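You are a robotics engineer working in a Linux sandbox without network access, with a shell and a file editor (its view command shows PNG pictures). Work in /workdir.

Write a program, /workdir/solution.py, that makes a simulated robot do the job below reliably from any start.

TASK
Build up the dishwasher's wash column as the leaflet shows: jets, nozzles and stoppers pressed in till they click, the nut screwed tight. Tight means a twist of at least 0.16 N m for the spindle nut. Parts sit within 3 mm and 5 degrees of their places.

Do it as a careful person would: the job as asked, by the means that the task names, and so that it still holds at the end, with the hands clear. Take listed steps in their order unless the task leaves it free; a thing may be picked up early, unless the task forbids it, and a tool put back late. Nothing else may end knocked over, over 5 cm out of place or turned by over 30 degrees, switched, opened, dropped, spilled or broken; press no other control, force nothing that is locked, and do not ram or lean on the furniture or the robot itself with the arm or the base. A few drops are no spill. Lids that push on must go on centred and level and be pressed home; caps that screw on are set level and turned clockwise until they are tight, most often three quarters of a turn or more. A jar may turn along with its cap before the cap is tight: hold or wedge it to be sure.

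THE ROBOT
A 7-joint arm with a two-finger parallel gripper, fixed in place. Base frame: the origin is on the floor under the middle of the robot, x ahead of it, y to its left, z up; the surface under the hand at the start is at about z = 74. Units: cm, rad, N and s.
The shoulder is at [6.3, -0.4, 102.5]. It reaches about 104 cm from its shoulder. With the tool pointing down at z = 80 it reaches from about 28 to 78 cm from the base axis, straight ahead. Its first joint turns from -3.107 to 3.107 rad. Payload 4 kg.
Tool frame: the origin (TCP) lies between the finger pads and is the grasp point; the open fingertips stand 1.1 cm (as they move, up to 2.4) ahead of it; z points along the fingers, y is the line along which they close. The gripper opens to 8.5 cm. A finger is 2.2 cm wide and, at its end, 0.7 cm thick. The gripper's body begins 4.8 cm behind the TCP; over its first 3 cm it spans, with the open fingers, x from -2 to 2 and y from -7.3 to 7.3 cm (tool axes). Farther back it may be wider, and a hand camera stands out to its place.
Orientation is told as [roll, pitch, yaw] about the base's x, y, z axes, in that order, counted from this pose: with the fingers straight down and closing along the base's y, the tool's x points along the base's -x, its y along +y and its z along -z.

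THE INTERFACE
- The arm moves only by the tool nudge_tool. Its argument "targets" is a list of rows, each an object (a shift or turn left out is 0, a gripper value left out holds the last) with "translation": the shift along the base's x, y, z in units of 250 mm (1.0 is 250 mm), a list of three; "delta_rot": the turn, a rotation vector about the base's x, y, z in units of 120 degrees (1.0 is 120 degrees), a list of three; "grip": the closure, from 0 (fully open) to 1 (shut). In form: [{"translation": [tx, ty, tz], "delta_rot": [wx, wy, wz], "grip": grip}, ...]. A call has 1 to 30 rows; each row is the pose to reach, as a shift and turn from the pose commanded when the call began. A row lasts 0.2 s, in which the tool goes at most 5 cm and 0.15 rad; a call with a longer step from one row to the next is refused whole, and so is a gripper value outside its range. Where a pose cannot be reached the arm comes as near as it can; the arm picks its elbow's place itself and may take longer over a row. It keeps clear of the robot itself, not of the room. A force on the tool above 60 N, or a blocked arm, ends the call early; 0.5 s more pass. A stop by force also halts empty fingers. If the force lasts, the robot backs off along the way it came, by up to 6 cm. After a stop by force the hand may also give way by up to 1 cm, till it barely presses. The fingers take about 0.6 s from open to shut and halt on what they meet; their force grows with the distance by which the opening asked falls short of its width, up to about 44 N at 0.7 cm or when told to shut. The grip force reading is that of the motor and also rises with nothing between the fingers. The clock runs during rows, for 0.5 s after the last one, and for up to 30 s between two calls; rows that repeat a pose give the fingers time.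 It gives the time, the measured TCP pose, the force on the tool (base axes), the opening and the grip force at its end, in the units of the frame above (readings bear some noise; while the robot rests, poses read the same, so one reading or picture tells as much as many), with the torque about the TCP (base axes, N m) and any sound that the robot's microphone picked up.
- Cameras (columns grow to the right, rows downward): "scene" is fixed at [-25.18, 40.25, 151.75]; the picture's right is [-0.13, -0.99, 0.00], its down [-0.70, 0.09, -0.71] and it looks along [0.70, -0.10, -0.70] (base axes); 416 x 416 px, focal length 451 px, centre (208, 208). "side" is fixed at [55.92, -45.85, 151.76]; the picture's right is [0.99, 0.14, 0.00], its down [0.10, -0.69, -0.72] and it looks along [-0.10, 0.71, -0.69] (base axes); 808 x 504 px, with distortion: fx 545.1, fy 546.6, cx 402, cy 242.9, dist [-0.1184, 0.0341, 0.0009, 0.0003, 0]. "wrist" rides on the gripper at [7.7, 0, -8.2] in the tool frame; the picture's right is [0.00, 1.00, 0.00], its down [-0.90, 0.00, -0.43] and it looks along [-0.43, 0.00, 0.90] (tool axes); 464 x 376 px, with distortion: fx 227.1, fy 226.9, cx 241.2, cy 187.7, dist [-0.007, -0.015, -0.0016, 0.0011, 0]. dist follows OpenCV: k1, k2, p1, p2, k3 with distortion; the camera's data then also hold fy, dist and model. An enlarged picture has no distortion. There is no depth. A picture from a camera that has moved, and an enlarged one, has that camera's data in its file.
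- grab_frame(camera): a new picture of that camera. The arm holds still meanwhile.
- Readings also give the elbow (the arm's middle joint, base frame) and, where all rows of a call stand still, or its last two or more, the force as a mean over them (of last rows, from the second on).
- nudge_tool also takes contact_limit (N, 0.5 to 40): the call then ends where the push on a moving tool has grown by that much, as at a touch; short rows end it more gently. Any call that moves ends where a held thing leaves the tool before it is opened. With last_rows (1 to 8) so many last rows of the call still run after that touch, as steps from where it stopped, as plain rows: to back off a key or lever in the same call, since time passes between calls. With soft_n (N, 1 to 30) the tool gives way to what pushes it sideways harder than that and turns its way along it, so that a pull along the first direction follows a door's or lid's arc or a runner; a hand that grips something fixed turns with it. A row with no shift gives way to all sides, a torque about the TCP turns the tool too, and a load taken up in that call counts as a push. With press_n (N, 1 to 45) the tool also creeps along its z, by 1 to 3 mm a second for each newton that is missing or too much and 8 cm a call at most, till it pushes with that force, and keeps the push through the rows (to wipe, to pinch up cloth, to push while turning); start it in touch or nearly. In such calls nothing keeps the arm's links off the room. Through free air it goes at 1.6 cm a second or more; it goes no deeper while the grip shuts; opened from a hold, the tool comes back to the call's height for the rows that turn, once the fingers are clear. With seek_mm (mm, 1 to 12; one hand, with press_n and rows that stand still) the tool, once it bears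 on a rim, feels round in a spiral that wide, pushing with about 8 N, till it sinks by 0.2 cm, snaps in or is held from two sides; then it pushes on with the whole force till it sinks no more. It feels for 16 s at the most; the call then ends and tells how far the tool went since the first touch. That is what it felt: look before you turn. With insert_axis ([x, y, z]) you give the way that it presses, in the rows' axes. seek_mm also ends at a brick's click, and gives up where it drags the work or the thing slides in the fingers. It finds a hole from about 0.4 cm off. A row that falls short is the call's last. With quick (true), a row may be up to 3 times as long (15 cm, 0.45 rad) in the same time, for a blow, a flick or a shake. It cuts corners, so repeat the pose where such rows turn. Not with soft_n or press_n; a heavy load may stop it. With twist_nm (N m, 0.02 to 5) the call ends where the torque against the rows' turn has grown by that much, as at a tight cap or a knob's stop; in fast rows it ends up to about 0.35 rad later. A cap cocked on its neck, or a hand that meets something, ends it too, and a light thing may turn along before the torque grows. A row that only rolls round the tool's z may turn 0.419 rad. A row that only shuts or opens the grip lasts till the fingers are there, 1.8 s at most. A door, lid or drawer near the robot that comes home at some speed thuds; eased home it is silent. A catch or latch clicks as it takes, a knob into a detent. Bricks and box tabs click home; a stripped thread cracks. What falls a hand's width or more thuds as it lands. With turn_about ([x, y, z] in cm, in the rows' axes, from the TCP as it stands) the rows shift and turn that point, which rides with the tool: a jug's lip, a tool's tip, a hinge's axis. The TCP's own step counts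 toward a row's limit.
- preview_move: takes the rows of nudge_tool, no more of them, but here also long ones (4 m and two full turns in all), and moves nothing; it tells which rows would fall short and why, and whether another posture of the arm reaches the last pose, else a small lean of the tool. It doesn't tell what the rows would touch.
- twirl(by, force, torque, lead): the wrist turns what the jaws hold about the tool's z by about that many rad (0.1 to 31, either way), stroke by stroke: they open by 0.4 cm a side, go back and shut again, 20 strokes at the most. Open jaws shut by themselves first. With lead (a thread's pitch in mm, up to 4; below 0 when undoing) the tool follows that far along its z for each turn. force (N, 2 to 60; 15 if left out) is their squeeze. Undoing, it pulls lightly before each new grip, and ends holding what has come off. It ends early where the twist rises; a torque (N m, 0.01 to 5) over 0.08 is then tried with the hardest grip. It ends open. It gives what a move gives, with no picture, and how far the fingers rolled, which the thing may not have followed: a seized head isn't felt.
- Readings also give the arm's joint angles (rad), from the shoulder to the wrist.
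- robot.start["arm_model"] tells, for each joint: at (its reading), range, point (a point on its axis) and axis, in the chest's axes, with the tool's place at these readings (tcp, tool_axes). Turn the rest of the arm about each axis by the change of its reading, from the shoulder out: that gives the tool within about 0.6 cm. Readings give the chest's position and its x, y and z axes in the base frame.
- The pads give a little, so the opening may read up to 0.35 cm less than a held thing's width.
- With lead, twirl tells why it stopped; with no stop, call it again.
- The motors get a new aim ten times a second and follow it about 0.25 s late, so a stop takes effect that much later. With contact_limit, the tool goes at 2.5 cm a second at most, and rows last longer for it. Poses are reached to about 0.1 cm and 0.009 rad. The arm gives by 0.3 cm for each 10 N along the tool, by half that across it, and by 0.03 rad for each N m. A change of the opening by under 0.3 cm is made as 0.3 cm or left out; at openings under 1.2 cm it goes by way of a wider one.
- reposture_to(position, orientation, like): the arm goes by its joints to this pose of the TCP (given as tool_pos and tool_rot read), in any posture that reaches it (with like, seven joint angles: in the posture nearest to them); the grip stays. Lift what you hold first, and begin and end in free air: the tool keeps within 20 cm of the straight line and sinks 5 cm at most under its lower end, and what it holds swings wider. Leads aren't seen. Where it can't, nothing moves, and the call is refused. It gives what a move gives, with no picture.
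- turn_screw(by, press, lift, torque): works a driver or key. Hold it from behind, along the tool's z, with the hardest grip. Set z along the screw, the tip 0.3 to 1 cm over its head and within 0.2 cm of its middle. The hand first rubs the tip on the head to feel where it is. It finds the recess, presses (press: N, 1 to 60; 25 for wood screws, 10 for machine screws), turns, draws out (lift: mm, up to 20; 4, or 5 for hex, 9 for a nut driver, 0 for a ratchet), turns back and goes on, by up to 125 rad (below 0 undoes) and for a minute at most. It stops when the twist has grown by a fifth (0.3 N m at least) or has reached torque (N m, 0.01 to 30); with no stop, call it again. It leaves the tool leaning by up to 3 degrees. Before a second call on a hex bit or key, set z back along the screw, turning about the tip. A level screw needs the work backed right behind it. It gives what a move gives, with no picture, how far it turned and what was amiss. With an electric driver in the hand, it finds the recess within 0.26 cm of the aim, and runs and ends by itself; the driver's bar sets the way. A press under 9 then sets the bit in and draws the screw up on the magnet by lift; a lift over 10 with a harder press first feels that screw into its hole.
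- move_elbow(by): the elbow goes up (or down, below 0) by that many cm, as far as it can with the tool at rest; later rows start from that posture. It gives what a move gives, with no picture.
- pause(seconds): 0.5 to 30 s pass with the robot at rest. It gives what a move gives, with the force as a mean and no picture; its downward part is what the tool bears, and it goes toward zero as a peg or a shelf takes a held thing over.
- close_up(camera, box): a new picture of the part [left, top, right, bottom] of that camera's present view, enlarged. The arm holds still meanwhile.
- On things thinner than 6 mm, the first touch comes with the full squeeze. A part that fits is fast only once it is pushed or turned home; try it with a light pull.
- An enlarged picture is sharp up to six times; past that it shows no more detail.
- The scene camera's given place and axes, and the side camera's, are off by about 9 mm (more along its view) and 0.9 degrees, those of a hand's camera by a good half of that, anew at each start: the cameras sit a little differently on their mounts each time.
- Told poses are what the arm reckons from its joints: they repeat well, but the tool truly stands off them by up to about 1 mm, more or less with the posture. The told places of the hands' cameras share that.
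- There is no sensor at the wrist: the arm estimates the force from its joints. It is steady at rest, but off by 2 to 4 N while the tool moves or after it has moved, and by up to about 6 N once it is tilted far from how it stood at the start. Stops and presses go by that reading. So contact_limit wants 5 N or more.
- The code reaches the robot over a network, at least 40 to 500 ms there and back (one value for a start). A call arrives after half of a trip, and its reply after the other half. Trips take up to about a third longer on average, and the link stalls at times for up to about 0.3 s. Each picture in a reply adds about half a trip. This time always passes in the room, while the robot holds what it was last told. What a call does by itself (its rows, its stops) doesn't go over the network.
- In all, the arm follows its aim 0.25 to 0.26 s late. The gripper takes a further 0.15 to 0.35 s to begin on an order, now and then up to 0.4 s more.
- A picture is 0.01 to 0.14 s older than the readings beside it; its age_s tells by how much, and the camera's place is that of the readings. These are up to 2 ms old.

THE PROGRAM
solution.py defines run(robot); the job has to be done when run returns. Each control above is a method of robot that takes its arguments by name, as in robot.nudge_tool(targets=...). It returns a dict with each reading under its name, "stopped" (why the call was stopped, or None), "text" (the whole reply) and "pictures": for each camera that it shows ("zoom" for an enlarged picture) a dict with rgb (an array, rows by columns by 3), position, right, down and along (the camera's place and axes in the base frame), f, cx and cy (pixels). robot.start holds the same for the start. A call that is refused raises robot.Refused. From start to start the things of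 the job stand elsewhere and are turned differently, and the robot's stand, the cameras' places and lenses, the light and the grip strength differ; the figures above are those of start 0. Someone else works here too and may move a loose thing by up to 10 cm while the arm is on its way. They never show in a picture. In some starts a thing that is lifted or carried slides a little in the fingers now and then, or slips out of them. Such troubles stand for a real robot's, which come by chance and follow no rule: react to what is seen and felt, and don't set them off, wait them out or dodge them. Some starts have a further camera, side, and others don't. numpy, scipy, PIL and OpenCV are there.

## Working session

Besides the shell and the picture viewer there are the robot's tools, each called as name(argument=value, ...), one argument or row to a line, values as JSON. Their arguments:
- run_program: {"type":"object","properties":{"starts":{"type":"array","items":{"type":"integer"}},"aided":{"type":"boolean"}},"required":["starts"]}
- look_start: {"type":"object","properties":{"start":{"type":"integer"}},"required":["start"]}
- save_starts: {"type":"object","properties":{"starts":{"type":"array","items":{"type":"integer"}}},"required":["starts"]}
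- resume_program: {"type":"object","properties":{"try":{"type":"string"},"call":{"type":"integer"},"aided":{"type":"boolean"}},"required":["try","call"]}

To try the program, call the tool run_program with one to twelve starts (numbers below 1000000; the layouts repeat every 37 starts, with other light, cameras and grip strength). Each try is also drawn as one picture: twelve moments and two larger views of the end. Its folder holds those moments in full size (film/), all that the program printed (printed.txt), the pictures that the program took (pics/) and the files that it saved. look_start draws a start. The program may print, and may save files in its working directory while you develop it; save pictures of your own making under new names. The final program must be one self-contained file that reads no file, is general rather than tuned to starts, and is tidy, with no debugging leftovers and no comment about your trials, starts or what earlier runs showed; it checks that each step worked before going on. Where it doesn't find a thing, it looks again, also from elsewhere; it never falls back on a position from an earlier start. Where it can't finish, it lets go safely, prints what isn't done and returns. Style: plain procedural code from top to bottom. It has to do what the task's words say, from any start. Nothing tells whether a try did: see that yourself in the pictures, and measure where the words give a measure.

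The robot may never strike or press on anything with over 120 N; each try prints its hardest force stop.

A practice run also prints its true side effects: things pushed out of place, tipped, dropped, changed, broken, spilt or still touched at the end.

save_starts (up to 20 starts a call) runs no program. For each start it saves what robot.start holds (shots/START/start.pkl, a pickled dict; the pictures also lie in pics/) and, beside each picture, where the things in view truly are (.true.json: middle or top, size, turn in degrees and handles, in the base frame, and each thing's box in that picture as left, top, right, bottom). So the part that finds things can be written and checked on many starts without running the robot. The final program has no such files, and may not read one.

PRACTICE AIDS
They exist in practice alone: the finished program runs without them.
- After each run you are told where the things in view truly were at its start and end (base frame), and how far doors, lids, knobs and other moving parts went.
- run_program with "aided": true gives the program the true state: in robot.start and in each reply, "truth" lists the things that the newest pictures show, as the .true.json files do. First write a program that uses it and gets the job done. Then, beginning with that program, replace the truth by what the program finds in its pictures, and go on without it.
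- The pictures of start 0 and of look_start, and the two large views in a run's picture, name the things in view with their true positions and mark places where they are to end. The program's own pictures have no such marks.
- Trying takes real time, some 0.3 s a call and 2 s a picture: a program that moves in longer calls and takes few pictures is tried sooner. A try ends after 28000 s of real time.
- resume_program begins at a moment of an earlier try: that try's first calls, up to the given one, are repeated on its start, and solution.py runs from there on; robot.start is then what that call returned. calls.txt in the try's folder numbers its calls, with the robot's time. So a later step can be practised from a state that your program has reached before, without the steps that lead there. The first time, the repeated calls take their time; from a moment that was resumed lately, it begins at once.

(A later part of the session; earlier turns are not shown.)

```bash
cd /workdir/dev; cat e_cal.py f_look.py g_room.py h_find.py
```

```text
# ---------------------------------------------------------------- calibration

def pad_edges(view, side):
    """The outline of one open pad's flank, which the hand's camera sees."""
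    edges = np.vstack([segment((1.1, side * 4.4, 0.66), (1.1, side * 4.85, 0.66), 0.02)]
                      + [segment((1.1, side * y, 0.5), (1.1, side * y, -1.3), 0.1) for y in (4.435, 4.935)])
    return placed(edges, *view['hand'])


def solve_camera(pad_views, column_views, pos, yaw):
    """The hand camera's mounting error and the column's pose, from pictures of the pads and of the column.

    Returns them in one vector, and the share of the edges that they fit.
    """
    guess = np.r_[state['camera error'], pos, yaw]

    def outlines(x):
        column = placed(outline('column', None), x[6:9], turned(x[9] * UP))
        return ([(view, pad_edges(view, side), 2.0) for view, side in pad_views]
                + [(view, column, 1.0) for view in column_views])

    def misses(x, marks):
        return np.concatenate([((project(corrected(view, x[:6]), edges[:, :3]) - found) * normals).sum(1) * weight * trust
                               for (view, edges, trust), (found, normals, weight) in zip(outlines(x), marks)]
                              + [x[:3], x[3:6] * 60] + [[(x[8] - pos[2]) * 10]] * 100)

    for index, reach in enumerate((4, 4, 3, 2, 2)):
        marks = []
        for view, edges, trust in outlines(guess):
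            view = corrected(view, guess[:6])
            marks.append(snap(view, edges, reach, best_shift(view, edges, view['f'] / (8 if trust > 1 else 15))[0] if index == 0 else 0))
        result = least_squares(misses, guess, args=(marks,), loss='soft_l1' if index == 0 else 'cauchy', x_scale='jac')
        guess = result.x
    return guess, np.mean(np.abs(result.fun[result.fun != 0]) < 1.2)


# ---------------------------------------------------------------- telling how a part lies

def colour_mask(rgb, kind):
    """How much each pixel has of a part's colour, from 0 to 1."""
    r, g, b = np.moveaxis(rgb.astype(np.float32), -1, 0)
    share = {'jet': lambda: (b - np.maximum(r, 0.75 * g + 0.25 * r)) / (b + 20) - 0.22,
             'stopper': lambda: (r - g - 1.5 * np.abs(g - b)) / (r + 20) - 0.27,
             'bung': lambda: (g - np.maximum(r, 1.15 * b)) / (g + 20) - 0.14,
             'nozzle': lambda: (np.minimum(r, 1.15 * g) - b - np.maximum(r - 1.5 * g, 0)) / (r + 20) - 0.36}['nozzle' if kind == 'bush' else kind]()
    return np.clip(share * 8 + 0.5, 0, 1)


def middle_of(kind):
    return (PROFILE[kind][0][1] + max(z for _, z in PROFILE[kind])) / 2


def centre_of(thing):
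    return thing['pos'] + (middle_of(thing['kind']) * thing['rot'][:, 2] if thing['kind'] in PROFILE else 0)


def silhouette_shift(view, kind, pos, rot, reach, stride=4):
    """The shift in the picture that lays a coloured part's silhouette best on its colour, and how well (0 to 1)."""
    if ('colour', kind) not in view:
        mask = cv2.resize(colour_mask(view['smooth'], kind), None, fx=1 / stride, fy=1 / stride, interpolation=cv2.INTER_AREA)
        view['colour', kind] = cv2.copyMakeBorder(mask, *[200] * 4, cv2.BORDER_CONSTANT)
    rims = [(project(view, circle(0, 0, z, r, 16)[:, :3] @ rot.T + pos) + 0.5) / stride - 0.5 for r, z in PROFILE[kind]]
    low, high = np.floor(np.min(rims, (0, 1))).astype(int) - 6, np.ceil(np.max(rims, (0, 1))).astype(int) + 7
    shape = np.zeros((high - low)[::-1], np.uint8)
    for pair in zip(rims, rims[1:]):
        cv2.fillConvexPoly(shape, cv2.convexHull(np.int32((np.vstack(pair) - low) * 16)), 1, shift=4)
    border, count = cv2.dilate(shape, np.ones((11, 11), np.uint8)) - shape, min(int(reach / stride), 80)
    patch = view['colour', kind][max(low[1] + 200 - count, 0):high[1] + 200 + count, max(low[0] + 200 - count, 0):high[0] + 200 + count]
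    if patch.shape != (shape.shape[0] + 2 * count, shape.shape[1] + 2 * count):
        return np.zeros(2), 0.0
    inner, outer = (cv2.matchTemplate(patch, part.astype(np.float32), cv2.TM_CCORR) for part in (shape, border))
    overlap = inner / (shape.sum() + np.maximum(outer, 0))
    y, x = np.unravel_index(overlap.argmax(), overlap.shape)
    return stride * np.array([x - count, y - count]), overlap.max()


def match(view, kind, pos, rot, reach):
    """The shift in the picture, of up to reach cm, at which a thing is best seen, and how well."""
    reach = reach * view['f'] / np.linalg.norm(pos - view['pos'])
    if kind in COLOURED:
        return silhouette_shift(view, kind, pos, rot, reach)
    edges = seen_edges(view, kind, pos, rot)
    return best_shift(view, placed(edges, pos, rot), reach) if len(edges) > 8 else (np.zeros(2), 0.0)


def identify(views, kind, centre, reach):
    """Tries the ways that a turned part may rest near the centre. Returns the thing and its outline's share."""
    ways = [UP] + ([] if kind in TWO_SIDED else [-UP]) + [flat(a) for a in np.arange(0, np.pi * (1 if kind in TWO_SIDED else 2), np.pi / 12)]
    slanted = [unit(flat(a) + side * UP) for a in np.arange(0, 2 * np.pi, np.pi / 6) for side in (-0.45, 0.45, -2, 2)]
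    best = (None, 0.0)
    for axes in (ways, slanted):
        trials = []
        for axis in axes:
            pos, rot = centre - middle_of(kind) * axis, frame_along(axis)
            shifts, scores = zip(*[match(view, kind, pos, rot, reach) for view in views])
            trials.append((np.mean(scores), shifts, pos, rot))
        for _, shifts, pos, rot in sorted(trials, key=lambda trial: -trial[0])[:3]:
            pos, rot, share = fit(views, kind, pos, rot, [reach] * 3 + [0.2] * 3, (7, 5, 3, 2, 2), shifts=shifts)
            if share > best[1]:
                best = (dict(kind=kind, pos=pos, rot=rot), share)
        if best[1] > 0.55:
            break
    return best


# ---------------------------------------------------------------- the room and the way through it

def window(centre, half, cell):
    """A square grid on the table."""
    return dict(corner=np.array(centre[:2], float) - half, cell=cell, size=(int(2 * half / cell),) * 2)


def cells_of(grid, points):
    return (np.asarray(points)[..., :2] - grid['corner']) / grid['cell']


def value_at(grid, values, points):
    x, y = np.moveaxis(np.clip(cells_of(grid, points) + 0.5, 0, grid['size'][0] - 1).astype(int), -1, 0)
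    return values[y, x]


def disc(grid, radius):
    return cv2.getStructuringElement(cv2.MORPH_ELLIPSE, (2 * round(radius / grid['cell']) + 1,) * 2)


def lattice(xs, ys, zs):
    return np.stack(np.meshgrid(xs, ys, zs), -1).reshape(-1, 3)


def slab(x, y, length, width, low, high):
    return lattice([x - length / 2, x + length / 2], [y - width / 2, y + width / 2], [low, high])


def frustum(first, second):
    return np.vstack([circle(0, 0, z, r, 24)[:, :3] for r, z in (first, second)])


def solids(kind):
    """A thing as convex solids, each given by its corners in the thing's own frame."""
    if kind == 'column':
        return [slab(0, 0, *BLOCK[:2], -BLOCK[2], 0), frustum((1.7, 0), (1.7, BOSS_HEIGHT)), frustum((0.6, 0), (0.6, SPINDLE_HEIGHT))]
    if kind in TRAY:
        tray, (length, width) = TRAY[kind], TRAY_SIZE
        return ([slab(0, 0, length, width, 0, 0), slab(tray['rack'][0], 0, tray['rack'][1], 2.4, 0, 1.0)]
                + [piece for side in (-1, 1) for piece in (slab(side * (length - RIM) / 2, 0, RIM, width, 0, 0.6),
                                                           slab(0, side * (width - RIM) / 2, length, RIM, 0, 0.6),
                                                           slab(side * 11, tray['rests'], 0.8, 4.4, 0, 0.8))])
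    if kind in ARM:
        arm = ARM[kind]
        return ([slab(share * arm['length'], 0, arm['length'] / 16, arm['width'], -arm['depth'], 0) for share in np.arange(-7.5, 8) / 16]
                + [frustum((arm['hub'][0], 0), arm['hub'])])
    return [frustum(*pair) for pair in zip(PROFILE[kind], PROFILE[kind][1:])]


def solids_of(thing):
    if ('solids', thing['kind']) not in state:
        state['solids', thing['kind']] = solids(thing['kind'])
    return [corners @ thing['rot'].T + thing['pos'] for corners in state['solids', thing['kind']]]


def height_map(grid, things):
    """The height of the table, of these things and of what else stands on it, over a grid."""
    heights = np.full(grid['size'], state['table'], np.float32)
    for corners in sorted((corners for thing in things for corners in solids_of(thing)), key=lambda corners: corners[:, 2].max()):
        cv2.fillConvexPoly(heights, cv2.convexHull(np.int32(cells_of(grid, corners) * 16)), corners[:, 2].max(), shift=4)
    room = state['room']
    onto = np.c_[np.eye(2) * grid['cell'] / room['cell'], cells_of(room, grid['corner'])]
    return np.maximum(heights, cv2.warpAffine(state['clutter'], onto, grid['size'], flags=cv2.INTER_NEAREST | cv2.WARP_INVERSE_MAP))


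def others(*left_out):
    return [thing for thing in state['things'] if not any(thing is other for other in left_out)]


def room_map(things, margin):
    return cv2.dilate(height_map(state['room'], things), disc(state['room'], margin))


def headroom(grid, heights, points):
    """How far a set of points may sink before it touches the height map."""
    return (points[..., 2] - value_at(grid, heights, points)).min(-1)


def underside(width, lean):
    """Points on the faces of the hand that look down at this lean: those of the fingers, and those of the rest."""
    key = ('underside', round(width, 1), lean > 0)
    if key not in state:
        faces = []
        for index, box in enumerate(hand_boxes(key[1])):
            x, y, z = (np.linspace(low, high, int((high - low) / (0.25 if index < 4 else 1.0)) + 2) for low, high in box.T)
            faces.append(np.vstack([lattice(x, y, z[-1]), lattice(x[0 if lean > 0 else -1], y, z)]))
        state[key] = np.vstack(faces[:4]), np.vstack(faces[4:])
    return state[key]


def swings(start, end):
    """Ways round the robot's base from one pose to another, with the hand leaning early, evenly, late or not in between."""
    first, last = (np.array([apart(pos, SHOULDER), azimuth(pos), pos[2], wrap(heading_of(rot) - azimuth(pos)), lean_of(rot)])
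                   for pos, rot in (start, end))
    roll = state['reply']['joint angles'][6]
    first[3] = roll + wrap(first[3] - roll)
    turned_first, turned_last = np.r_[first[:4], last[4]], np.r_[last[:4], first[4]]
    upright = [np.r_[min(key[0], 62), key[1:4], 0] for key in (first, last)]
    for keys in ([first, last], [first, turned_last, last], [first, turned_first, last], [first, *upright, last]):
        path = [start]
        for a, b in zip(keys, keys[1:]):
            run = b - a
            count = int(max(np.linalg.norm(run[:3] * [1, max(a[0], b[0]), 1]) / 3, np.hypot(run[1] + run[3], run[4]) / 0.13)) + 1
            for key in a + np.outer(np.arange(1, count + 1) / count, run):
                path.append((polar(*key[:3]), attitude(key[1] + key[3], key[4])))
        yield path


def arched(path, heights, width):
    """The path, raised so that the hand and what it holds pass over the height map."""
    load = np.vstack(solids_of(state['held'])) if state['held'] else np.zeros((0, 3))
    z = np.array([pos[2] + max(0, 1.5 - headroom(state['room'], heights, np.vstack([*underside(width, lean_of(rot)), load]) @ rot.T + pos))
                  for pos, rot in path])
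    for _ in range(len(z) ** 2):
        z[1:-1] = np.maximum(z[1:-1], (z[:-2] + z[2:]) / 2)
    return [(np.r_[pos[:2], height], rot) for (pos, rot), height in zip(path, z)]


def way_to(pos, rot, width):
    """The easiest path to a pose over all that stands in the way, and its strain."""
    heights = np.maximum(room_map(state['things'], 2.0), state['table'] + 4)
    best = (None, np.inf)
    for path in swings(state['aim'], (pos, rot)):
        path = arched(path, heights, width)
        worst = max(strain(*pose) for pose in path)
        if worst < best[1]:
            best = (path, worst)
        if worst < max(0.8, strain(pos, rot), strain(*state['aim'])) + 0.1:
            break
    return best


def expect(reply):
    if reply['stopped']:
        raise Setback(reply['stopped'])


def travel(pos, rot, width=None):
    """Goes to a pose: straight up as far as is needed, over all that stands in the way, and straight down."""
    path, _ = way_to(pos, rot, max(state['width'], width or 0))
    if path[0][0][2] > state['aim'][0][2] + 0.3:
        expect(move(path[0][0]))
    steps = []
    for (a, _), (b, to_rot) in zip(path, path[1:]):
        count = int(np.linalg.norm(b - a) / 4.5) + 1
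        steps += [(a + (b - a) * (index + 1) / count, to_rot) for index in range(count)]
    expect(follow(steps, width))
    if np.linalg.norm(path[-1][0] - state['pos']) > 1.0 or np.linalg.norm(turn_between(rot, state['rot'])) > 0.1:
        raise Setback('the arm fell short')
    if abs(state['reply']['joint angles'][2]) > 0.45:
        act('move_elbow', by=10)
    if np.linalg.norm(pos - state['pos']) > 0.2:
        expect(move(pos, rot))


# ---------------------------------------------------------------- finding things from above

def free_of_fingers(view):
    """A mask of the part of a picture that the hand leaves free."""
    mask = np.zeros(view['rgb'].shape[:2], np.uint8)
    mask[2:-2, 2:-2] = 1
    pos, rot = view['hand']
    for box in hand_boxes(view['width'])[:FINGER_BOXES] + [[-0.3], [0.3]]:
        corners = np.stack(np.meshgrid(*box.T), -1).reshape(-1, 3)
        cv2.fillConvexPoly(mask, cv2.convexHull(np.int32(np.clip(project(view, corners @ rot.T + pos), -9999, 9999))), 0)
    return mask


def laid_flat(view, image, grid, level):
    """An image of the view laid on the grid at this height."""
    lens = np.array([[view['f'], 0, view['cx'] - 0.5], [0, view['f'], view['cy'] - 0.5], [0, 0, 1]])
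    plane = np.c_[np.eye(3, 2) * grid['cell'], np.r_[grid['corner'], level] - view['pos']]
    return cv2.warpPerspective(image, lens @ view['rot'].T @ plane, grid['size'], flags=cv2.INTER_LINEAR | cv2.WARP_INVERSE_MAP)


def fused(views, grid, level, picture, finish=lambda image: image):
    """The mean over the views of what picture makes of each, laid on the grid."""
    total, count = 0.0, 0.0
    for view in views:
        seen = cv2.erode(laid_flat(view, free_of_fingers(view), grid, level), np.ones((5, 5), np.uint8)).astype(np.float32)
        if seen.any():
            total = total + np.atleast_3d(finish(laid_flat(view, picture(view), grid, level))) * seen[..., None]
            count = count + seen
    return np.zeros(grid['size'] + (2,), np.float32) + total / np.atleast_3d(count + 0.2).astype(np.float32)


def edge_directions(image):
    """Where an image has edges, as the cosine and sine of twice their direction."""
    dx, dy = (cv2.Sobel(image, cv2.CV_32F, *order) / 8 for order in ((1, 0), (0, 1)))
    xx, yy, xy = (cv2.transform(product, np.ones((1, 3))) for product in (dx * dx, dy * dy, dx * dy))
    return np.dstack([(xx - yy) / (xx + yy + 25), 2 * xy / (xx + yy + 25)])


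def peaks(score, grid, level, least, spacing):
    """The places of a map's highest values, best first, each with its cell."""
    size = 2 * int(spacing / grid['cell']) + 1
    rows, columns = np.nonzero((score >= cv2.dilate(score, np.ones((size, size), np.uint8))) & (score > least))
    return [(np.r_[grid['corner'] + grid['cell'] * np.array([x, y]), level], (y, x))
            for _, y, x in sorted(zip(-score[rows, columns], rows, columns))]


def spot(views, grid, edges, level, yaws=(0.0,), least=0.25, spacing=1.5):
    """Where a flat outline shows at this height. Returns (score, place, yaw) for each find, best first."""
    def soft(view):
        return cv2.GaussianBlur(view['smooth'], (0, 0), 0.4 * grid['cell'] * view['f'] / (view['pos'][2] - level))

    directions = cv2.split(fused(views, grid, level, soft, edge_directions))
    best, best_yaw = np.full(grid['size'], -1, np.float32), np.zeros(grid['size'])
    half = int(np.hypot(*edges[:, :2].T).max() / grid['cell']) + 2
    for yaw in yaws:
        x, y, _, along_x, along_y, _ = placed(edges, 0, turned(yaw * UP)).T
        kernels = np.zeros((2, 2 * half + 1, 2 * half + 1), np.float32)
        for kernel, values in zip(kernels, (along_y ** 2 - along_x ** 2, -2 * along_x * along_y)):
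            np.add.at(kernel, tuple(np.round(np.array([y, x]) / grid['cell']).astype(int) + half), values / len(edges))
        score = sum(cv2.filter2D(part, -1, kernel, borderType=cv2.BORDER_CONSTANT) for part, kernel in zip(directions, kernels))
        best_yaw[score > best] = yaw
        best = np.maximum(best, score)
    return [(best[cell], place, best_yaw[cell]) for place, cell in peaks(best, grid, level, least, spacing)]


def stereo_points(views):
    """The points in space on which the first view agrees with the others."""
    def local_mean(image):
        return cv2.blur(image, (7, 7))

    first, greys = views[0], [cv2.GaussianBlur(view['rgb'].astype(np.float32).mean(-1), (0, 0), 0.8) for view in views]
    lenses = [np.array([[view['f'], 0, view['cx'] - 0.5], [0, view['f'], view['cy'] - 0.5], [0, 0, 1]]) for view in views]
    mean = local_mean(greys[0])
    spread = local_mean(greys[0] ** 2) - mean ** 2
    nearness = np.linspace(1 / 110, 1 / 14, 80)
    likeness = np.zeros((len(nearness), *mean.shape), np.float32)
    for layer, near in zip(likeness, nearness):
        for view, grey, lens in zip(views[1:], greys[1:], lenses[1:]):
            plane = view['rot'].T @ (first['rot'] + near * np.outer(first['pos'] - view['pos'], UP))
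            other = cv2.warpPerspective(grey, lens @ plane @ np.linalg.inv(lenses[0]), mean.shape[::-1], flags=cv2.INTER_LINEAR | cv2.WARP_INVERSE_MAP)
            other_mean = local_mean(other)
            layer += (local_mean(other * greys[0]) - mean * other_mean) / np.sqrt((spread + 1) * (local_mean(other ** 2) - other_mean ** 2 + 1)) / 2
    best = likeness.argmax(0)
    rows, columns = np.nonzero((likeness.max(0) > 0.85) & (best > 0) & (best < len(nearness) - 1) & (free_of_fingers(first) > 0))
    curves, best = likeness[:, rows, columns], best[rows, columns]
    before, peak, after = (curves[best + k, np.arange(len(best))] for k in (-1, 0, 1))
    sure = peak - np.where(np.abs(np.arange(len(nearness))[:, None] - best) > 3, curves, -1).max(0) > 0.12
    depth = 1 / np.interp(best + 0.5 * (before - after) / (before - 2 * peak + after - 1e-6), np.arange(len(nearness)), nearness)
    rays = sight_lines(first, np.stack([columns, rows], 1))
    return (first['pos'] + rays * (depth / (rays @ first['rot'][:, 2]))[:, None])[sure]
```

```bash
cd /workdir/dev; cat i_survey.py z_exp.py p7.py bx.sh lib.py mont.py
```

```text
# ---------------------------------------------------------------- surveying the table

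def put_camera(eye, heading, lean):
    rot = attitude(heading, lean)
    travel(eye - rot @ CAMERA, rot, FULL_WIDTH)


def straighten_arm(angle):
    """Takes the arm high over the table, into the posture with the elbow up."""
    move(np.r_[state['pos'][:2], max(state['pos'][2], state['table'] + 36)])
    pos, rot = polar(52, angle, state['table'] + 38), attitude(angle - np.pi / 2)
    act('reposture_to', position=pos.tolist(), orientation=[0.0, 0.0, float(wrap(angle + np.pi / 2))], like=posture(pos, rot).tolist())


def survey(middle, spread, radius=58.0, side=1):
    """Pictures of the table from an arc high over it."""
    angles = middle + np.linspace(spread, -spread, round(spread / 0.13) + 1)
    views = []
    for angle in angles if azimuth(state['pos']) > middle else angles[::-1]:
        put_camera(polar(radius, angle, state['table'] + 45), angle - side * np.pi / 2, 0.25)
        views += [picture_of(polar(reach, angle - side * 3.3 / reach, state['table']), 44) for reach in (42, 78)]
    return views


def stereo_views(angle):
    """Three pictures of the far side of the table, taken a little apart."""
    put_camera(polar(56, angle, state['table'] + 45), angle, 0.75)
    pos, rot = state['aim']
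    views = []
    for offset in ([0, 0, 0], [0, 3.5, 0], [3.2, 0, 1.5]):
        expect(move(pos + rot @ offset))
        views.append(picture_of(state['pos'] + state['rot'] @ [-10, 0, 30], np.inf))
    return views


def feel_block(column):
    """The height of the column's block, felt with the fingertips beside the spindle. The hand starts over the spindle."""
    high, rot = state['aim']
    spot_on_block = column['pos'] + column['rot'] @ [0, 4.9, 0]
    across = bearing(column['rot'][:, 1]) + (np.pi if column['rot'][:, 1] @ flat(azimuth(high)) < 0 else 0)
    travel(np.r_[spot_on_block[:2], high[2]], attitude(across), 0)
    shift((spot_on_block[2] + tip_reach(0) + 3 - high[2]) * UP)
    touched = shift(-6 * UP, step=0.15, contact_limit=5)['stopped']
    height = state['pos'][2] - tip_reach(0)
    shift((high[2] - state['pos'][2]) * UP)
    return height if touched else column['pos'][2]


def calibrate(column, views):
    """Finds the error of the hand camera's mount and the column's exact pose. Returns whether that worked."""
    pad_views, column_views = [], [view for view in views if in_picture(view, project(view, column['pos']))]
    for turn in (-2.2, -0.75, 0.75, 2.2):
        put_camera(column['pos'] + 30 * UP + 4.7 * flat(azimuth(column['pos']) + turn), azimuth(column['pos']) + turn, 0.0)
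        column_views.append(picture_of(column['pos'], 30))
        if abs(turn) > 1:
            pad_views += [(picture_of(state['pos'] + state['rot'] @ [0.5, side * 4.55, 1.0], 6), side) for side in (-1, 1)]
    found, share = solve_camera(pad_views, column_views, np.r_[column['pos'][:2], feel_block(column)], bearing(column['rot'][:, 0]))
    if share > 0.5:
        state['camera error'], state['table'] = found[:6], found[8] - BLOCK[2]
        column.update(pos=found[6:9], rot=turned(found[9] * UP))
    return share > 0.5


def map_clutter(points):
    """Notes the height of the large things on the table that are no part of the job."""
    room, table = state['room'], state['table']
    state['clutter'] = np.full(room['size'], table, np.float32)
    known = value_at(room, room_map(state['things'], 1.2), points)
    points = points[(points[:, 2] > table + 1.8) & (known < np.maximum(points[:, 2] - 5, table + 0.1))]
    _, voxels, counts = np.unique(np.floor(points / 1.2), axis=0, return_inverse=True, return_counts=True)
    points = points[counts[voxels.ravel()] >= 8]
    x, y = np.clip(cells_of(room, points) + 0.5, 0, room['size'][0] - 1).astype(int).T
    heights = state['clutter'].copy()
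    np.maximum.at(heights, (y, x), np.where(points[:, 2] > table + 22, table + 34, points[:, 2] + 0.5))
    heights = cv2.morphologyEx(heights, cv2.MORPH_CLOSE, disc(room, 2.0))
    _, labels, sizes, _ = cv2.connectedComponentsWithStats(np.uint8(heights > table + 1))
    heights[sizes[labels, cv2.CC_STAT_AREA] * room['cell'] ** 2 < 30] = table
    state['clutter'] = heights


def find_tray(views, kind):
    """The tray of this kind, or None. The rests for its arm lie on the side away from the column."""
    centre, trials = state['column']['pos'], [(None, None, 0.0)]
    edges = np.vstack([outline(kind, None), rectangle(*TRAY_SIZE, 0)])
    for _, place, yaw in spot(views, window(centre, 64, 0.4), edges, state['table'] + 1.2, np.radians(np.arange(0, 360, 2)), 0.3, 8)[:4]:
        if not any(thing['kind'] in TRAY and apart(thing['pos'], place) < 20 for thing in state['things']):
            yaw += 0 if (place - centre) @ flat(yaw + np.pi / 2) * TRAY[kind]['rests'] > 0 else np.pi
            trials.append(fit(views, kind, np.r_[place[:2], state['table'] + TRAY_FLOOR], turned(yaw * UP), [0.5, 0.5, 0.01, 1e-4, 1e-4, 0.03], (7, 5, 3, 2)))
    pos, rot, share = max(trials, key=lambda trial: trial[2])
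    return dict(kind=kind, pos=pos, rot=rot) if share > 0.4 else None


def candidates(views, kind, fallen=False):
    """Places and yaws at which the survey's pictures may show a thing of this kind, best first."""
    table, centre = state['table'], state['column']['pos']
    if kind in ARM:
        edges = outline(kind, None)
        finds = spot(views, window(centre, 64, 0.3), edges[edges[:, 2] == 0], table + 1.0 + ARM[kind]['depth'], np.radians(np.arange(0, 180, 2)), 0.3, 3)
        return [(place, yaw) for _, place, yaw in finds]
    grid, radius, top = window(centre, 64, 0.2), max(r for r, _ in PROFILE[kind]), max(z for _, z in PROFILE[kind])
    if kind in COLOURED:
        level = table + (3.0 if kind == 'bung' and not fallen else 1.1)
        colour = fused(views, grid, level, lambda view: colour_mask(view['smooth'], kind))[..., 0]
        score = cv2.GaussianBlur(colour, (0, 0), 2) - 1.5 * cv2.blur(colour, (41, 41))
        return [(place, 0.0) for place, _ in peaks(score, grid, level, 0.12, 0.8)]
    if fallen:
        finds = spot(views, grid, rectangle(top, 2 * radius, 0, 0.1), table + 0.3 + radius, np.radians(np.arange(0, 180, 10)))
        return [(place, yaw) for _, place, yaw in finds]
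    finds = spot(views, grid, np.vstack([circle(0, 0, 0, r, int(40 * r)) for r, z in PROFILE[kind] if z == top]), table + 0.3 + top)
    return [(place - top / 2 * UP, 0.0) for _, place, _ in finds]


def explained(kind, place):
    """Whether a known thing stands at the place and could have been taken for one of this kind."""
    if value_at(state['room'], state['clutter'], place) > state['table'] + 5:
        return True
    for thing in state['things']:
        local = (place - thing['pos']) @ thing['rot']
        if thing['kind'] in TRAY:
            alike = False
        elif thing['kind'] in ARM:
            alike = kind not in COLOURED and abs(local[0]) < 16 and abs(local[1]) < 1.3 and (kind not in ARM or not thing.get('mounted'))
        elif thing['kind'] == 'column':
            alike = kind not in COLOURED and min(apart(local, well) for well in [(0, 0, 0), (*BUNG_WELL, 0), *[(*xy, 0) for xy in CUP_WELLS]]) < 1.5
        else:
            alike = (kind not in ARM and apart(place, centre_of(thing)) < 0.4 + max(r for r, _ in PROFILE[thing['kind']])
                     and (kind not in COLOURED or kind == thing['kind'] or (kind, thing['kind']) == ('nozzle', 'bush')))
        if alike:
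            return True
    return False


def look_at(point, span, across=None):
    """A close picture of a point, as nearly from above as the arm and the room allow, or well across the view given."""
    heights, sights = room_map(state['things'], 2.0), room_map(state['things'], 0.0)
    now, now_rot = state['aim']
    options = []
    for distance in (max(21, 1.5 * span), max(29, 1.5 * span + 8)):
        for heading in azimuth(point) + np.arange(-6, 7) * 0.4:
            for lean, slant in ((0, 0), (0, -0.55), (0.3, 0), (0.55, 0.05), (0.55, 0.55), (0.85, 0.35), (0.85, 0.85)):
                rot, sight = attitude(heading, lean), attitude(heading, slant)[:, 2]
                pos = point - distance * sight - rot @ CAMERA
                if strain(pos, rot) > 0.8 or headroom(state['room'], heights, np.vstack(underside(FULL_WIDTH, lean)) @ rot.T + pos) < 2:
                    continue
                angle = slant if across is None else np.arccos(np.clip(sight @ unit(point - across['pos']), -1, 1)) - 0.6
                hidden = headroom(state['room'], sights, point - np.outer(np.arange(4, distance, 0.4), sight)) < 0
                turn = abs(wrap(heading - azimuth(pos)) - wrap(heading_of(now_rot) - azimuth(now))) + abs(lean - lean_of(now_rot))
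                options.append((4 * abs(angle) + abs(slant) + 2 * hidden + strain(pos, rot) + 0.2 * turn + 0.05 * distance, pos, rot))
    if not options:
        return None
    travel(*min(options, key=lambda option: option[0])[1:], FULL_WIDTH)
    return picture_of(point, span)


def rested(part):
    """The part, set down on what lies under it. Pictures tell its height less well than that does."""
    grid = window(part['pos'], 4, 0.05)
    under = cv2.erode(height_map(grid, [thing for thing in state['things'] if thing['kind'] not in PROFILE]), disc(grid, 0.2))
    gaps = [headroom(grid, under, placed(circle(0, 0, z, r), part['pos'], part['rot'])[:, :3]) for r, z in PROFILE[part['kind']] if r > 0]
    gap = min([gap for gap in gaps if gap > -0.35], default=9)
    return dict(part, pos=part['pos'] - (gap if gap < 0.4 else 0) * UP)


def right_shade(part, view):
    """Whether a part's faces are as light or dark as they should be; that tells the rings, the bush and the nut apart."""
    if part['kind'] not in TWO_SIDED or part['rot'][2, 2] < 0.7:
        return True
    (inner, _), (outer, _), (_, top), _ = PROFILE[part['kind']]
    face = placed(circle(0, 0, top, (inner + outer) / 2), part['pos'], part['rot'])[:, :3]
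    light = np.median(sample(view['smooth'], project(view, face)[None])[0, :, 0]) / np.percentile(view['smooth'][..., 0], 60)
    return light < 1.05 if part['kind'] == 'nut' else light > 0.95


def examine(kind, place, yaw, views):
    """The thing of this kind at the place, seen closely, or None if there is none."""
    pos, rot = place, turned(yaw * UP)
    close = [look_at(place, 20 if kind in ARM else 9)]
    close += [look_at(place, 20 if kind in ARM else 9, close[0])] if close[0] else []
    close = [view for view in close if view]
    if not close:
        return None
    if kind in ARM:
        trials = [fit(close + views, kind, pos, rot @ turned([0, pitch, 0]), [0.5, 0.5, 0.5, 0.02, 0.05, 0.05], (9, 7, 5, 3, 2)) for pitch in (-0.08, 0, 0.08)]
        pos, rot, share = max(trials, key=lambda trial: trial[2])
        return dict(kind=kind, pos=pos, rot=rot) if share > 0.3 else None
    part, share = identify(close, kind, place, 1.8)
    if part and kind in TWO_SIDED and part['rot'][2, 2] < 0:
        part.update(pos=part['pos'] + 2 * middle_of(kind) * part['rot'][:, 2], rot=part['rot'] * [1, -1, -1])
    if share < 0.3 or explained(kind, centre_of(part)) or not right_shade(part, close[0]):
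        return None
    return rested(part)


def missing(kind):
    return COUNT[kind] - sum(thing['kind'] == kind for thing in state['things'])


def find_in(views, kind, fallen=False, tries=3):
    """Adds what is missing of a kind to the known things, as far as the survey's pictures lead to it."""
    for place, yaw in candidates(views, kind, fallen) if missing(kind) else []:
        if missing(kind) and tries and not explained(kind, place):
            thing = examine(kind, place, yaw, views)
            state['things'] += [thing] if thing else []
            tries -= not thing


# ---- experiment scaffolding
import pickle, traceback
LOG = []
OUT = []
np.set_printoptions(precision=2, suppress=True, linewidth=200)
def say(*a):
    OUT.append(' '.join(str(x) for x in a))
def brief(tag, r=None):
    r = r or state['reply']
    extra = {k: v for k, v in r.items() if 'joints allow' not in k and 'stopped in' not in k and k not in ('stopped','text','t','tool_pos','tool_rot','force','ft_torque','width','grip_force','joint angles','elbow','truth','pictures','chest position','chest axes','arm_model')}
    say(tag, 't', r['t'], 'p', r['tool_pos'], 'rot', r['tool_rot'], 'F', r['force'], 'T', r['ft_torque'], 'w', r['width'], r['grip_force'], 'stop', (r['stopped'] or '')[:60], extra or '')
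def keep(tag, v):
    d = {k: x for k, x in v.items() if k not in ('smooth', 'rgb') and not isinstance(k, tuple)}
    d.update(tag=tag, p=state['pos'], R=state['rot'], width=state['width'], jpg=cv2.imencode('.jpg', v['rgb'], [1, 97])[1])
    LOG.append(d)
    return v
def shot(tag, point, span):
    return keep(tag, picture_of(np.array(point, float), span))
def fixed_shot(tag, point, span, cam='side'):
    c = state[cam]
    q = np.array(point, float) - c['position']
    z = q @ c['along']
    u = np.array([c['cx'] + c['f'] * (q @ c['right']) / z, c['cy'] + c['f'] * (q @ c['down']) / z])
    size = np.array(c['rgb'].shape[1::-1], float)
    half = size / 2 * max(span * c['f'] / z / size[0], 1 / 6)
    u = np.clip(u, half, size - half)
    aim = state['aim']
    r = act('close_up', camera=cam, box=np.r_[u - half, u + half].tolist())
    state['aim'] = aim
    return keep(tag, r['pictures']['zoom'])
def things(cam='scene'):
    aim = state['aim']
    r = act('grab_frame', camera=cam)
    state['aim'] = aim
    t = r['truth']
    return t['things'] if isinstance(t, dict) else t
def tell(names, T=None):
    for t in T or things():
        if any(n in t['name'] for n in names): say('   TRUE', t['name'], t['centre'], t['yaw'], t['tilt'])
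def begin(robot):
    state.update({'robot': robot, 'camera error': np.zeros(6), 'heard': '', 'things': [], 'held': None, 'table': 74.0, 'room': window(SHOULDER, 110, 0.4)})
    state['clutter'] = np.full(state['room']['size'], 94, np.float32)
    take_readings(robot.start)
    aim = state['aim']
    for cam in ('wrist', 'scene', 'side'):
        try:
            state[cam] = act('grab_frame', camera=cam)['pictures'][cam]
        except robot.Refused:
            pass
    note_lens(state['wrist'])
def run(robot):
    try:
        begin(robot)
        experiment(robot)
    except Exception:
        say(traceback.format_exc()); print(traceback.format_exc()[-600:])
    pickle.dump(LOG, open('log.pkl', 'wb'))
    open('out.txt', 'w').write('\n'.join(OUT) + '\n')
_pic = picture_of
def picture_of(point, span):
    return keep(state.get('tag', ''), _pic(point, span))
_ident = identify
def identify(views, kind, centre, reach):
    t = _ident(views, kind, centre, reach)
    say('  identify', kind, centre, len(views), len(LOG), 'share %.2f' % t[1], t[0] and (centre_of(t[0]), t[0]['rot'][:, 2]), 't', state['reply']['t'], state['reply']['joint angles'])
    LOG[-1]['ask'] = (kind, centre)
    return t
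_act = act
def act(name, **k):
    q = state['reply']['joint angles']; p = state['pos']
    r = _act(name, **k)
    if name == 'move_elbow': say('elbow', q, r['joint angles'], state['pos'] - p, r['t'])
    return r
def experiment(robot):
    sc = state['scene']; aim = sc['position'] + sc['along'] * (74 - sc['position'][2]) / sc['along'][2]
    straighten_arm(azimuth(aim) + 1.04)
    state['tag'] = 'survey'; views = survey(azimuth(aim), 1.04)
    col = outline('column', None)
    sc, p, y = spot(views, window(aim, 40, 0.4), col[col[:, 2] == 0], 77, np.radians(np.arange(0, 360, 4)), 0.15, 5)[0]
    say('column', sc, p, y); column = state['column'] = dict(kind='column', pos=p, rot=turned(y * UP))
    state['tag'] = 'stereo'
    trios = [stereo_views(azimuth(p) + a) for a in (-0.6, 0, 0.6)]
    state['tag'] = 'cal'; say(calibrate(column, views), state['camera error'], column['pos'])
    state['things'] = [column]
    views = [corrected(v, state['camera error']) for v in views]
    points = np.vstack([stereo_points([corrected(v, state['camera error']) for v in trio]) for trio in trios])
    for kind in TRAY:
        state['things'].append(find_tray(views, kind))
    for kind in COUNT:
        state['tag'] = kind
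        if kind in ('wash arm', 'jet'): map_clutter(points)
        find_in(views, kind)
        say(kind, 'missing', missing(kind))
    map_clutter(points)
    LOG.append(dict(tag='state', error=state['camera error'], column=column, things=state['things'], clutter=state['clutter'], table=state['table']))
    say('t', state['reply']['t'])
#!/bin/bash
cd /workdir; cat dev/[a-y]_*.py dev/z_exp.py dev/$1 > solution.py; python3 -c "import ast;ast.parse(open('solution.py').read())"
import glob
for f in sorted(glob.glob('/workdir/dev/[a-y]_*.py')): exec(compile(open(f).read(),f,'exec'))
from mont import mont, load
from vis0 import truth, grid
np.set_printoptions(precision=3,suppress=True,linewidth=170)
def old_view(d):
    state.update(pos=d['p'],rot=d['R'],width=d['width']); return as_view(d)
def draw(v,m,s=2,im=None,col=(255,0,255)):
    if im is None: im=cv2.resize(v['rgb'],None,fx=s,fy=s,interpolation=cv2.INTER_CUBIC)
    for u in project(v,m[:,:3]):
        if np.abs(u).max()<5000: cv2.circle(im,tuple(int(round(x)) for x in ((u+0.5)*s-0.5)*16),14,col,-1,cv2.LINE_AA,4)
    return im
import sys,pickle,cv2,numpy as np,glob
def mont(ims,cols,out='/workdir/m.png',labels=None,scale=1):
    ims=[cv2.resize(i,None,fx=scale,fy=scale,interpolation=cv2.INTER_AREA if scale<1 else cv2.INTER_CUBIC) if scale!=1 else i for i in ims]
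    h=max(i.shape[0] for i in ims); w=max(i.shape[1] for i in ims)
    rows=(len(ims)+cols-1)//cols
    M=np.zeros((h*rows,w*cols,3),np.uint8)
    for k,i in enumerate(ims):
        if i.ndim==2: i=np.dstack([i]*3)
        i=np.ascontiguousarray(i).copy()
        if labels: cv2.putText(i,str(labels[k]),(3,14),0,0.5,(0,0,0),3); cv2.putText(i,str(labels[k]),(3,14),0,0.5,(255,255,0),1)
        M[k//cols*h:k//cols*h+i.shape[0],k%cols*w:k%cols*w+i.shape[1]]=i
    cv2.imwrite(out,M[:,:,::-1])
def load(name):
    L=pickle.load(open(glob.glob('/workdir/runs/'+name)[0]+'/log.pkl','rb'))
    for d in L:
        if 'jpg' in d: d['rgb']=cv2.imdecode(d['jpg'],1)
    return L
if __name__=='__main__':
    L=load(sys.argv[1])
    a=sys.argv[2]
    idx=eval(a) if a[0] in '[r' and a[:4] in ('rang',) or a[0]=='[' else [i for i,d in enumerate(L) if any(x in d['tag'] for x in a.split(','))]
    cols=int(sys.argv[3]) if len(sys.argv)>3 else 4
    sc=float(sys.argv[4]) if len(sys.argv)>4 else 1
    mont([L[i]['rgb'] for i in idx],cols,sys.argv[5] if len(sys.argv)>5 else '/workdir/m.png',[f"{i} {L[i]['tag']}" for i in idx],sc)
```

```bash
cd /workdir; for s in 0 7 8; do echo == $s; cat runs/011_start$s/out.txt | cut -c1-200; done
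```

```text
== 0
elbow [-0.108, 0.757, 0.463, 0.649, -0.07, 1.796, -1.604] [-0.106, 0.757, 0.463, 0.649, -0.068, 1.794, -1.604] [0.02 0.01 0.01] 36.7
column 0.6915425 [47.68 28.14 77.  ] 3.7000980142279785
elbow [0.763, 0.188, -0.506, 1.848, 0.3, 0.389, -0.267] [0.754, 0.192, -0.511, 1.848, 0.291, 0.389, -0.257] [-0.01  0.04 -0.03] 56.7
elbow [0.155, 0.653, -0.726, 1.286, 0.422, 1.354, 1.936] [0.297, 0.59, -0.44, 1.292, 0.244, 1.312, 2.065] [-0.02  0.04  0.03] 79.2
elbow [0.784, 0.525, 0.476, 1.388, -0.241, 1.286, -1.309] [0.63, 0.506, 0.22, 1.381, -0.11, 1.267, -1.414] [ 0.04 -0.07  0.01] 88.9
True [-0.23 -0.01 -1.05  0.    0.01 -0.01] [47.8  27.57 77.07]
wash arm missing 0
rinse arm missing 0
  identify jet [19.2  35.37 75.17] 2 41 share 0.83 (array([19.05, 35.69, 75.31]), array([ 0.45, -0.89, -0.02])) t 127.8 [1.054, 0.478, -0.103, 1.972, 0.07, 0.698, -1.182]
  identify jet [18.6  52.57 75.17] 2 43 share 0.84 (array([18.38, 52.81, 74.98]), array([ 0.83, -0.56, -0.02])) t 132.2 [1.211, 0.775, -0.119, 1.372, 0.094, 1.011, -1.21]
  identify jet [12.8  46.97 75.17] 2 45 share 0.86 (array([12.63, 46.84, 75.  ]), array([ 0.82,  0.58, -0.01])) t 136.6 [1.272, 0.648, -0.138, 1.639, 0.108, 0.869, -1.229]
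  identify jet [27.4  44.57 75.17] 2 47 share 0.91 (array([27.54, 44.72, 75.88]), array([0.01, 0.02, 1.  ])) t 141.8 [1.028, 0.67, -0.051, 1.58, 0.044, 0.892, -1.171]
jet missing 0
  identify stopper [36.4  49.17 75.17] 2 49 share 0.91 (array([36.37, 49.27, 75.41]), array([-0.03,  0.01,  1.  ])) t 146.6 [1.714, 0.866, 0.312, 1.48, 0.38, 0.925, -1.927]
  identify stopper [38.2  55.37 75.17] 2 51 share 0.91 (array([38.17, 55.36, 75.64]), array([-0.04,  0.01,  1.  ])) t 152.2 [1.649, 0.967, 0.272, 1.234, 0.379, 1.033, -1.848]
stopper missing 0
  identify bung [72.6  19.57 77.07] 2 53 share 0.57 (array([72.9 , 19.29, 76.37]), array([-0.01,  0.02,  1.  ])) t 160.3 [0.881, 1.063, 0.412, 0.972, 0.206, 1.164, -1.669]
bung missing 0
  identify ring [55.4   9.77 74.77] 2 55 share 0.89 (array([55.51,  9.84, 74.9 ]), array([-0., -0.,  1.])) t 165.2 [0.267, 0.677, 0.223, 1.595, -0.185, 0.894, -1.377]
  identify ring [25.4  33.37 74.77] 2 57 share 0.81 (array([25.44, 33.44, 74.94]), array([ 0.01, -0.  ,  1.  ])) t 172.4 [0.934, 0.475, -0.021, 1.995, 0.003, 0.674, -1.513]
ring missing 0
  identify bush [31.6  37.17 75.17] 2 59 share 0.90 (array([31.68, 37.39, 75.36]), array([ 0., -0.,  1.])) t 177.9 [0.887, 0.571, -0.01, 1.777, 0.007, 0.796, -1.532]
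bush missing 0
elbow [0.686, 0.949, 0.463, 1.342, 0.22, 0.956, -1.77] [0.634, 0.932, 0.361, 1.337, 0.318, 0.972, -1.836] [0.09 0.04 0.09] 186.5
  identify nozzle [67.8  -2.83 75.17] 2 61 share 0.82 (array([68.05, -2.64, 74.72]), array([-0.49, -0.87,  0.01])) t 186.5 [0.634, 0.932, 0.361, 1.337, 0.318, 0.972, -1.836]
  identify nozzle [63.2  -0.03 75.17] 2 63 share 0.83 (array([63.48,  0.17, 75.2 ]), array([-0.6, -0.8, -0. ])) t 190.2 [0.749, 0.866, 0.38, 1.508, 0.335, 0.901, -1.913]
  identify nozzle [72.8  -0.43 75.17] 2 65 share 0.89 (array([73.16, -0.64, 74.89]), array([-0.53,  0.85, -0.  ])) t 195.2 [0.593, 1.025, 0.333, 1.112, 0.3, 1.082, -1.775]
  identify nozzle [66.6  12.97 75.17] 2 67 share 0.96 (array([66.49, 12.93, 75.82]), array([0.01, 0.  , 1.  ])) t 199.3 [0.155, 0.942, -0.014, 1.0, 0.014, 1.201, -1.157]
nozzle missing 0
  identify cup [68.8  26.37 76.07] 2 69 share 0.70 (array([68.78, 26.39, 76.18]), array([-0.01, -0.  ,  1.  ])) t 205.2 [0.946, 1.026, 0.253, 1.052, 0.368, 1.127, -1.782]
  identify cup [43.   51.17 76.07] 2 71 share 0.72 (array([42.97, 51.15, 76.18]), array([ 0.  ,  0.01, -1.  ])) t 211.3 [1.501, 0.927, 0.157, 1.274, 0.492, 1.054, -1.934]
cup missing 0
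  identify nut [59.4  14.97 75.12] 2 73 share 0.71 (array([59.43, 15.09, 75.19]), array([ 0.01, -0.03,  1.  ])) t 218.5 [0.222, 0.787, 0.003, 1.332, 0.002, 1.023, -1.141]
nut missing 0
t 218.5
== 7
elbow [-0.068, 0.757, 0.469, 0.653, -0.068, 1.791, -1.604] [-0.066, 0.757, 0.469, 0.654, -0.065, 1.791, -1.604] [0.   0.03 0.03] 36.4
column 0.68816507 [51.71 29.89 77.  ] 5.585053606381854
elbow [0.749, 0.188, -0.506, 1.85, 0.314, 0.393, -0.283] [0.744, 0.19, -0.511, 1.848, 0.309, 0.393, -0.276] [ 0.05  0.02 -0.02] 56.1
elbow [0.29, 0.604, -0.457, 1.272, 0.269, 1.325, 0.586] [0.391, 0.576, -0.267, 1.281, 0.157, 1.307, 0.668] [-0.02 -0.05 -0.08] 74.9
elbow [0.253, 0.724, -0.597, 1.1, 0.387, 1.419, 1.998] [0.468, 0.66, -0.131, 1.11, 0.082, 1.375, 2.194] [-0.04  0.01 -0.04] 80.1
True [ 0.22  0.18  1.62 -0.    0.01  0.  ] [51.01 30.39 76.95]
wash arm missing 0
rinse arm missing 0
  identify jet [16.41 50.59 75.05] 2 41 share 0.87 (array([16.64, 50.65, 74.91]), array([-0.98, -0.18, -0.01])) t 124.7 [1.333, 0.723, -0.148, 1.485, 0.113, 0.941, 1.052]
  identify jet [29.41 49.19 75.05] 2 43 share 0.36 (array([29.63, 49.32, 75.57]), array([-0.88, -0.11, -0.47])) t 129.2 [1.138, 0.777, -0.072, 1.363, 0.054, 1.007, 1.11]
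  identify jet [34.01 46.79 75.05] 2 45 share 0.88 (array([34.19, 46.56, 75.33]), array([-0.59,  0.81, -0.01])) t 133.6 [1.056, 0.775, -0.051, 1.363, 0.042, 1.009, 1.114]
  identify jet [30.81 65.39 75.05] 2 47 share 0.75 (array([30.91, 65.32, 74.76]), array([-0.6,  0.8,  0. ])) t 138.4 [0.562, 0.894, -0.408, 1.501, -0.354, 0.611, 1.478]
jet missing 0
  identify stopper [35.01 55.59 75.05] 2 49 share 0.81 (array([34.85, 55.45, 75.36]), array([0.01, 0.03, 1.  ])) t 141.9 [1.143, 0.99, 0.045, 0.897, -0.033, 1.257, 0.778]
  identify stopper [41.81 58.99 75.05] 2 51 share 0.83 (array([41.74, 58.68, 75.66]), array([ 0.02, -0.04,  1.  ])) t 148.6 [0.389, 0.874, -0.38, 1.529, -0.401, 0.614, 1.527]
stopper missing 0
  identify bung [76.61 22.59 76.95] 2 53 share 0.61 (array([76.42, 22.56, 76.29]), array([-0.,  0.,  1.])) t 154.8 [-0.168, 0.897, -0.19, 1.326, -0.517, 0.77, 1.518]
bung missing 0
  identify ring [32.01 36.39 74.65] 2 55 share 0.93 (array([31.98, 36.34, 74.92]), array([0., 0., 1.])) t 161.7 [0.974, 0.616, -0.045, 1.712, 0.049, 0.817, 0.7]
  identify ring [55.61  7.59 74.65] 2 57 share 0.92 (array([55.75,  7.57, 74.92]), array([-0.,  0.,  1.])) t 167.9 [0.304, 0.714, 0.175, 1.513, -0.131, 0.925, 0.857]
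ring missing 0
  identify bush [42.61 40.99 75.05] 2 59 share 0.94 (array([42.66, 41.  , 74.96]), array([-0.,  0.,  1.])) t 173.4 [0.887, 0.803, 0.007, 1.302, 0.0, 1.038, 0.757]
bush missing 0
  identify nozzle [62.01 11.59 75.05] 2 61 share 0.85 (array([62.05, 11.72, 75.15]), array([ 0.11, -0.99,  0.  ])) t 179.7 [0.323, 0.853, 0.161, 1.199, -0.131, 1.101, 0.848]
  identify nozzle [55.21  1.19 75.05] 2 63 share 0.90 (array([55.02,  1.01, 74.85]), array([ 1.  ,  0.06, -0.01])) t 184.5 [0.192, 0.693, 0.199, 1.546, -0.148, 0.92, 0.874]
  identify nozzle [69.21 12.39 75.05] 2 65 share 0.66 (array([69.52, 12.19, 75.22]), array([-0.86,  0.5 , -0.01])) t 188.1 [0.269, 1.005, 0.079, 0.866, -0.059, 1.271, 1.176]
  identify nozzle [73.61 14.99 75.05] 2 67 share 0.76 (array([73.62, 14.88, 75.06]), array([-1.  ,  0.07, -0.04])) t 192.6 [-0.347, 0.857, -0.272, 1.527, -0.522, 0.637, 1.609]
nozzle missing 0
  identify cup [45.61 51.59 75.95] 2 69 share 0.80 (array([45.5 , 51.66, 76.18]), array([-0., -0.,  1.])) t 201.1 [0.93, 1.026, -0.086, 0.794, 0.073, 1.325, 1.122]
  identify cup [73.41 29.99 75.95] 2 71 share 0.85 (array([73.29, 29.91, 76.16]), array([ 0.01, -0.  ,  1.  ])) t 207.9 [-0.127, 0.925, -0.319, 1.34, -0.387, 0.717, 1.449]
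cup missing 0
  identify nut [65.81 19.59 75.  ] 2 73 share 0.81 (array([65.76, 19.72, 75.03]), array([0.01, 0.01, 1.  ])) t 212.0 [0.387, 1.0, 0.108, 0.881, -0.098, 1.269, 0.82]
nut missing 0
t 212.0
== 8
column 0.7314079 [42.18 30.33 77.  ] 2.5132741228718345
elbow [0.829, 0.195, -0.557, 1.85, 0.36, 0.394, -0.326] [0.827, 0.195, -0.559, 1.848, 0.358, 0.394, -0.325] [0.03 0.01 0.03] 49.9
elbow [0.319, 0.435, -0.49, 1.553, 0.215, 1.208, 0.602] [0.49, 0.401, -0.23, 1.559, 0.096, 1.192, 0.707] [ 0.03  0.01 -0.01] 67.2
elbow [0.302, 0.543, -0.569, 1.405, 0.295, 1.279, 2.012] [0.415, 0.508, -0.372, 1.41, 0.187, 1.26, 2.098] [-0.04  0.05  0.01] 71.7
True [-0.44 -0.02  0.73  0.   -0.   -0.  ] [42.61 30.89 77.03]
wash arm missing 0
rinse arm missing 0
elbow [0.438, 0.574, -0.611, 1.944, 0.028, 0.67, 1.421] [0.77, 0.494, -0.133, 1.957, -0.372, 0.714, 1.803] [0.03 0.01 0.01] 116.1
  identify jet [21.21 39.89 75.13] 2 41 share 0.84 (array([21.08, 40.1 , 75.3 ]), array([ 0.85, -0.52, -0.01])) t 117.6 [1.33, 0.552, 0.084, 1.819, -0.058, 0.775, 1.187]
  identify jet [ 7.61 46.09 75.13] 2 43 share 0.86 (array([ 7.87, 45.97, 74.98]), array([-0.98, -0.21, -0.01])) t 121.5 [1.656, 0.628, 0.115, 1.662, -0.086, 0.857, 0.824]
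  identify jet [17.01 65.09 75.13] 2 45 share 0.83 (array([17.17, 65.  , 74.89]), array([-0.98,  0.21,  0.01])) t 126.4 [0.773, 0.812, -0.323, 1.641, -0.518, 0.579, 1.644]
  identify jet [22.21 64.89 75.13] 2 47 share 0.66 (array([22.2 , 64.85, 74.74]), array([-0.01, -0.  ,  1.  ])) t 130.4 [0.726, 0.82, -0.281, 1.613, -0.562, 0.606, 1.672]
jet missing 0
  identify stopper [30.01 59.29 75.13] 2 49 share 0.62 (array([30.12, 59.21, 75.6 ]), array([-0.74,  0.67,  0.04])) t 133.7 [1.286, 1.025, 0.195, 0.829, -0.175, 1.3, 0.853]
  identify stopper [37.01 65.49 75.13] 2 51 share 0.90 (array([37.  , 65.22, 75.59]), array([ 0.01, -0.05,  1.  ])) t 138.2 [0.628, 0.897, -0.211, 1.408, -0.536, 0.703, 1.571]
stopper missing 0
  identify bung [71.61 21.29 77.03] 2 53 share 0.59 (array([71.45, 21.09, 76.47]), array([-0., -0.,  1.])) t 144.0 [-0.136, 0.796, -0.065, 1.538, -0.73, 0.74, 1.742]
bung missing 0
  identify ring [26.41 41.69 74.73] 2 55 share 0.89 (array([26.51, 41.73, 75.02]), array([ 0.01, -0.01,  1.  ])) t 151.6 [1.192, 0.644, 0.056, 1.644, -0.051, 0.862, 0.799]
  identify ring [51.41 14.29 74.73] 2 57 share 0.91 (array([51.56, 14.23, 74.97]), array([-0.  , -0.01,  1.  ])) t 157.7 [0.527, 0.677, 0.288, 1.604, -0.232, 0.904, 0.956]
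ring missing 0
  identify bush [33.01 48.09 75.13] 2 59 share 0.88 (array([33.11, 48.17, 75.42]), array([ 0.01, -0.  ,  1.  ])) t 162.9 [1.152, 0.812, 0.106, 1.285, -0.091, 1.059, 0.831]
  identify bush [55.81 19.29 75.13] 2 61 share 0.34 (array([55.89, 18.73, 74.67]), array([0.21, 0.42, 0.88])) t 168.9 [0.564, 0.782, 0.286, 1.367, -0.237, 1.033, 0.934]
bush missing 0
  identify nozzle [64.01 12.29 75.13] 2 63 share 0.81 (array([63.83, 12.18, 75.26]), array([ 0.91,  0.41, -0.01])) t 173.2 [0.382, 0.913, 0.307, 1.089, -0.262, 1.183, 0.923]
  identify nozzle [72.01  6.49 75.13] 2 65 share 0.82 (array([72.32,  6.51, 74.88]), array([-0.8 , -0.6 , -0.02])) t 179.1 [0.204, 1.033, 0.175, 0.805, -0.154, 1.321, 1.625]
  identify nozzle [66.41 19.89 75.13] 2 67 share 0.89 (array([66.45, 19.88, 75.91]), array([-0.02, -0.01,  1.  ])) t 182.3 [0.415, 0.953, 0.113, 0.977, -0.098, 1.222, 1.604]
  identify nozzle [32.61 48.69 75.13] 2 69 share 0.26 (array([32.86, 48.67, 74.9 ]), array([-0.77, -0.51,  0.37])) t 187.7 [1.11, 0.768, -0.033, 1.375, 0.033, 1.007, 1.522]
  identify nozzle [33.01 47.49 75.13] 2 71 share 0.23 (array([32.84, 48.73, 74.95]), array([-0.76, -0.56,  0.34])) t 191.4 [1.089, 0.752, -0.042, 1.407, 0.038, 0.991, 1.517]
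nozzle missing 1
  identify cup [66.61 29.89 76.03] 2 73 share 0.77 (array([66.57, 29.91, 76.24]), array([ 0.  , -0.01,  1.  ])) t 198.6 [0.52, 1.026, 0.051, 0.787, -0.037, 1.337, 1.972]
  identify cup [41.61 56.69 76.03] 2 75 share 0.74 (array([41.6 , 56.67, 76.25]), array([ 0.01, -0.01,  1.  ])) t 203.2 [1.065, 1.051, 0.019, 0.733, -0.01, 1.37, 1.564]
cup missing 0
  identify nut [60.21 25.49 75.08] 2 77 share 0.76 (array([60.14, 25.44, 75.2 ]), array([-0.01,  0.01,  1.  ])) t 209.8 [0.553, 0.857, 0.129, 1.19, -0.115, 1.098, 1.618]
nut missing 0
t 209.8
```

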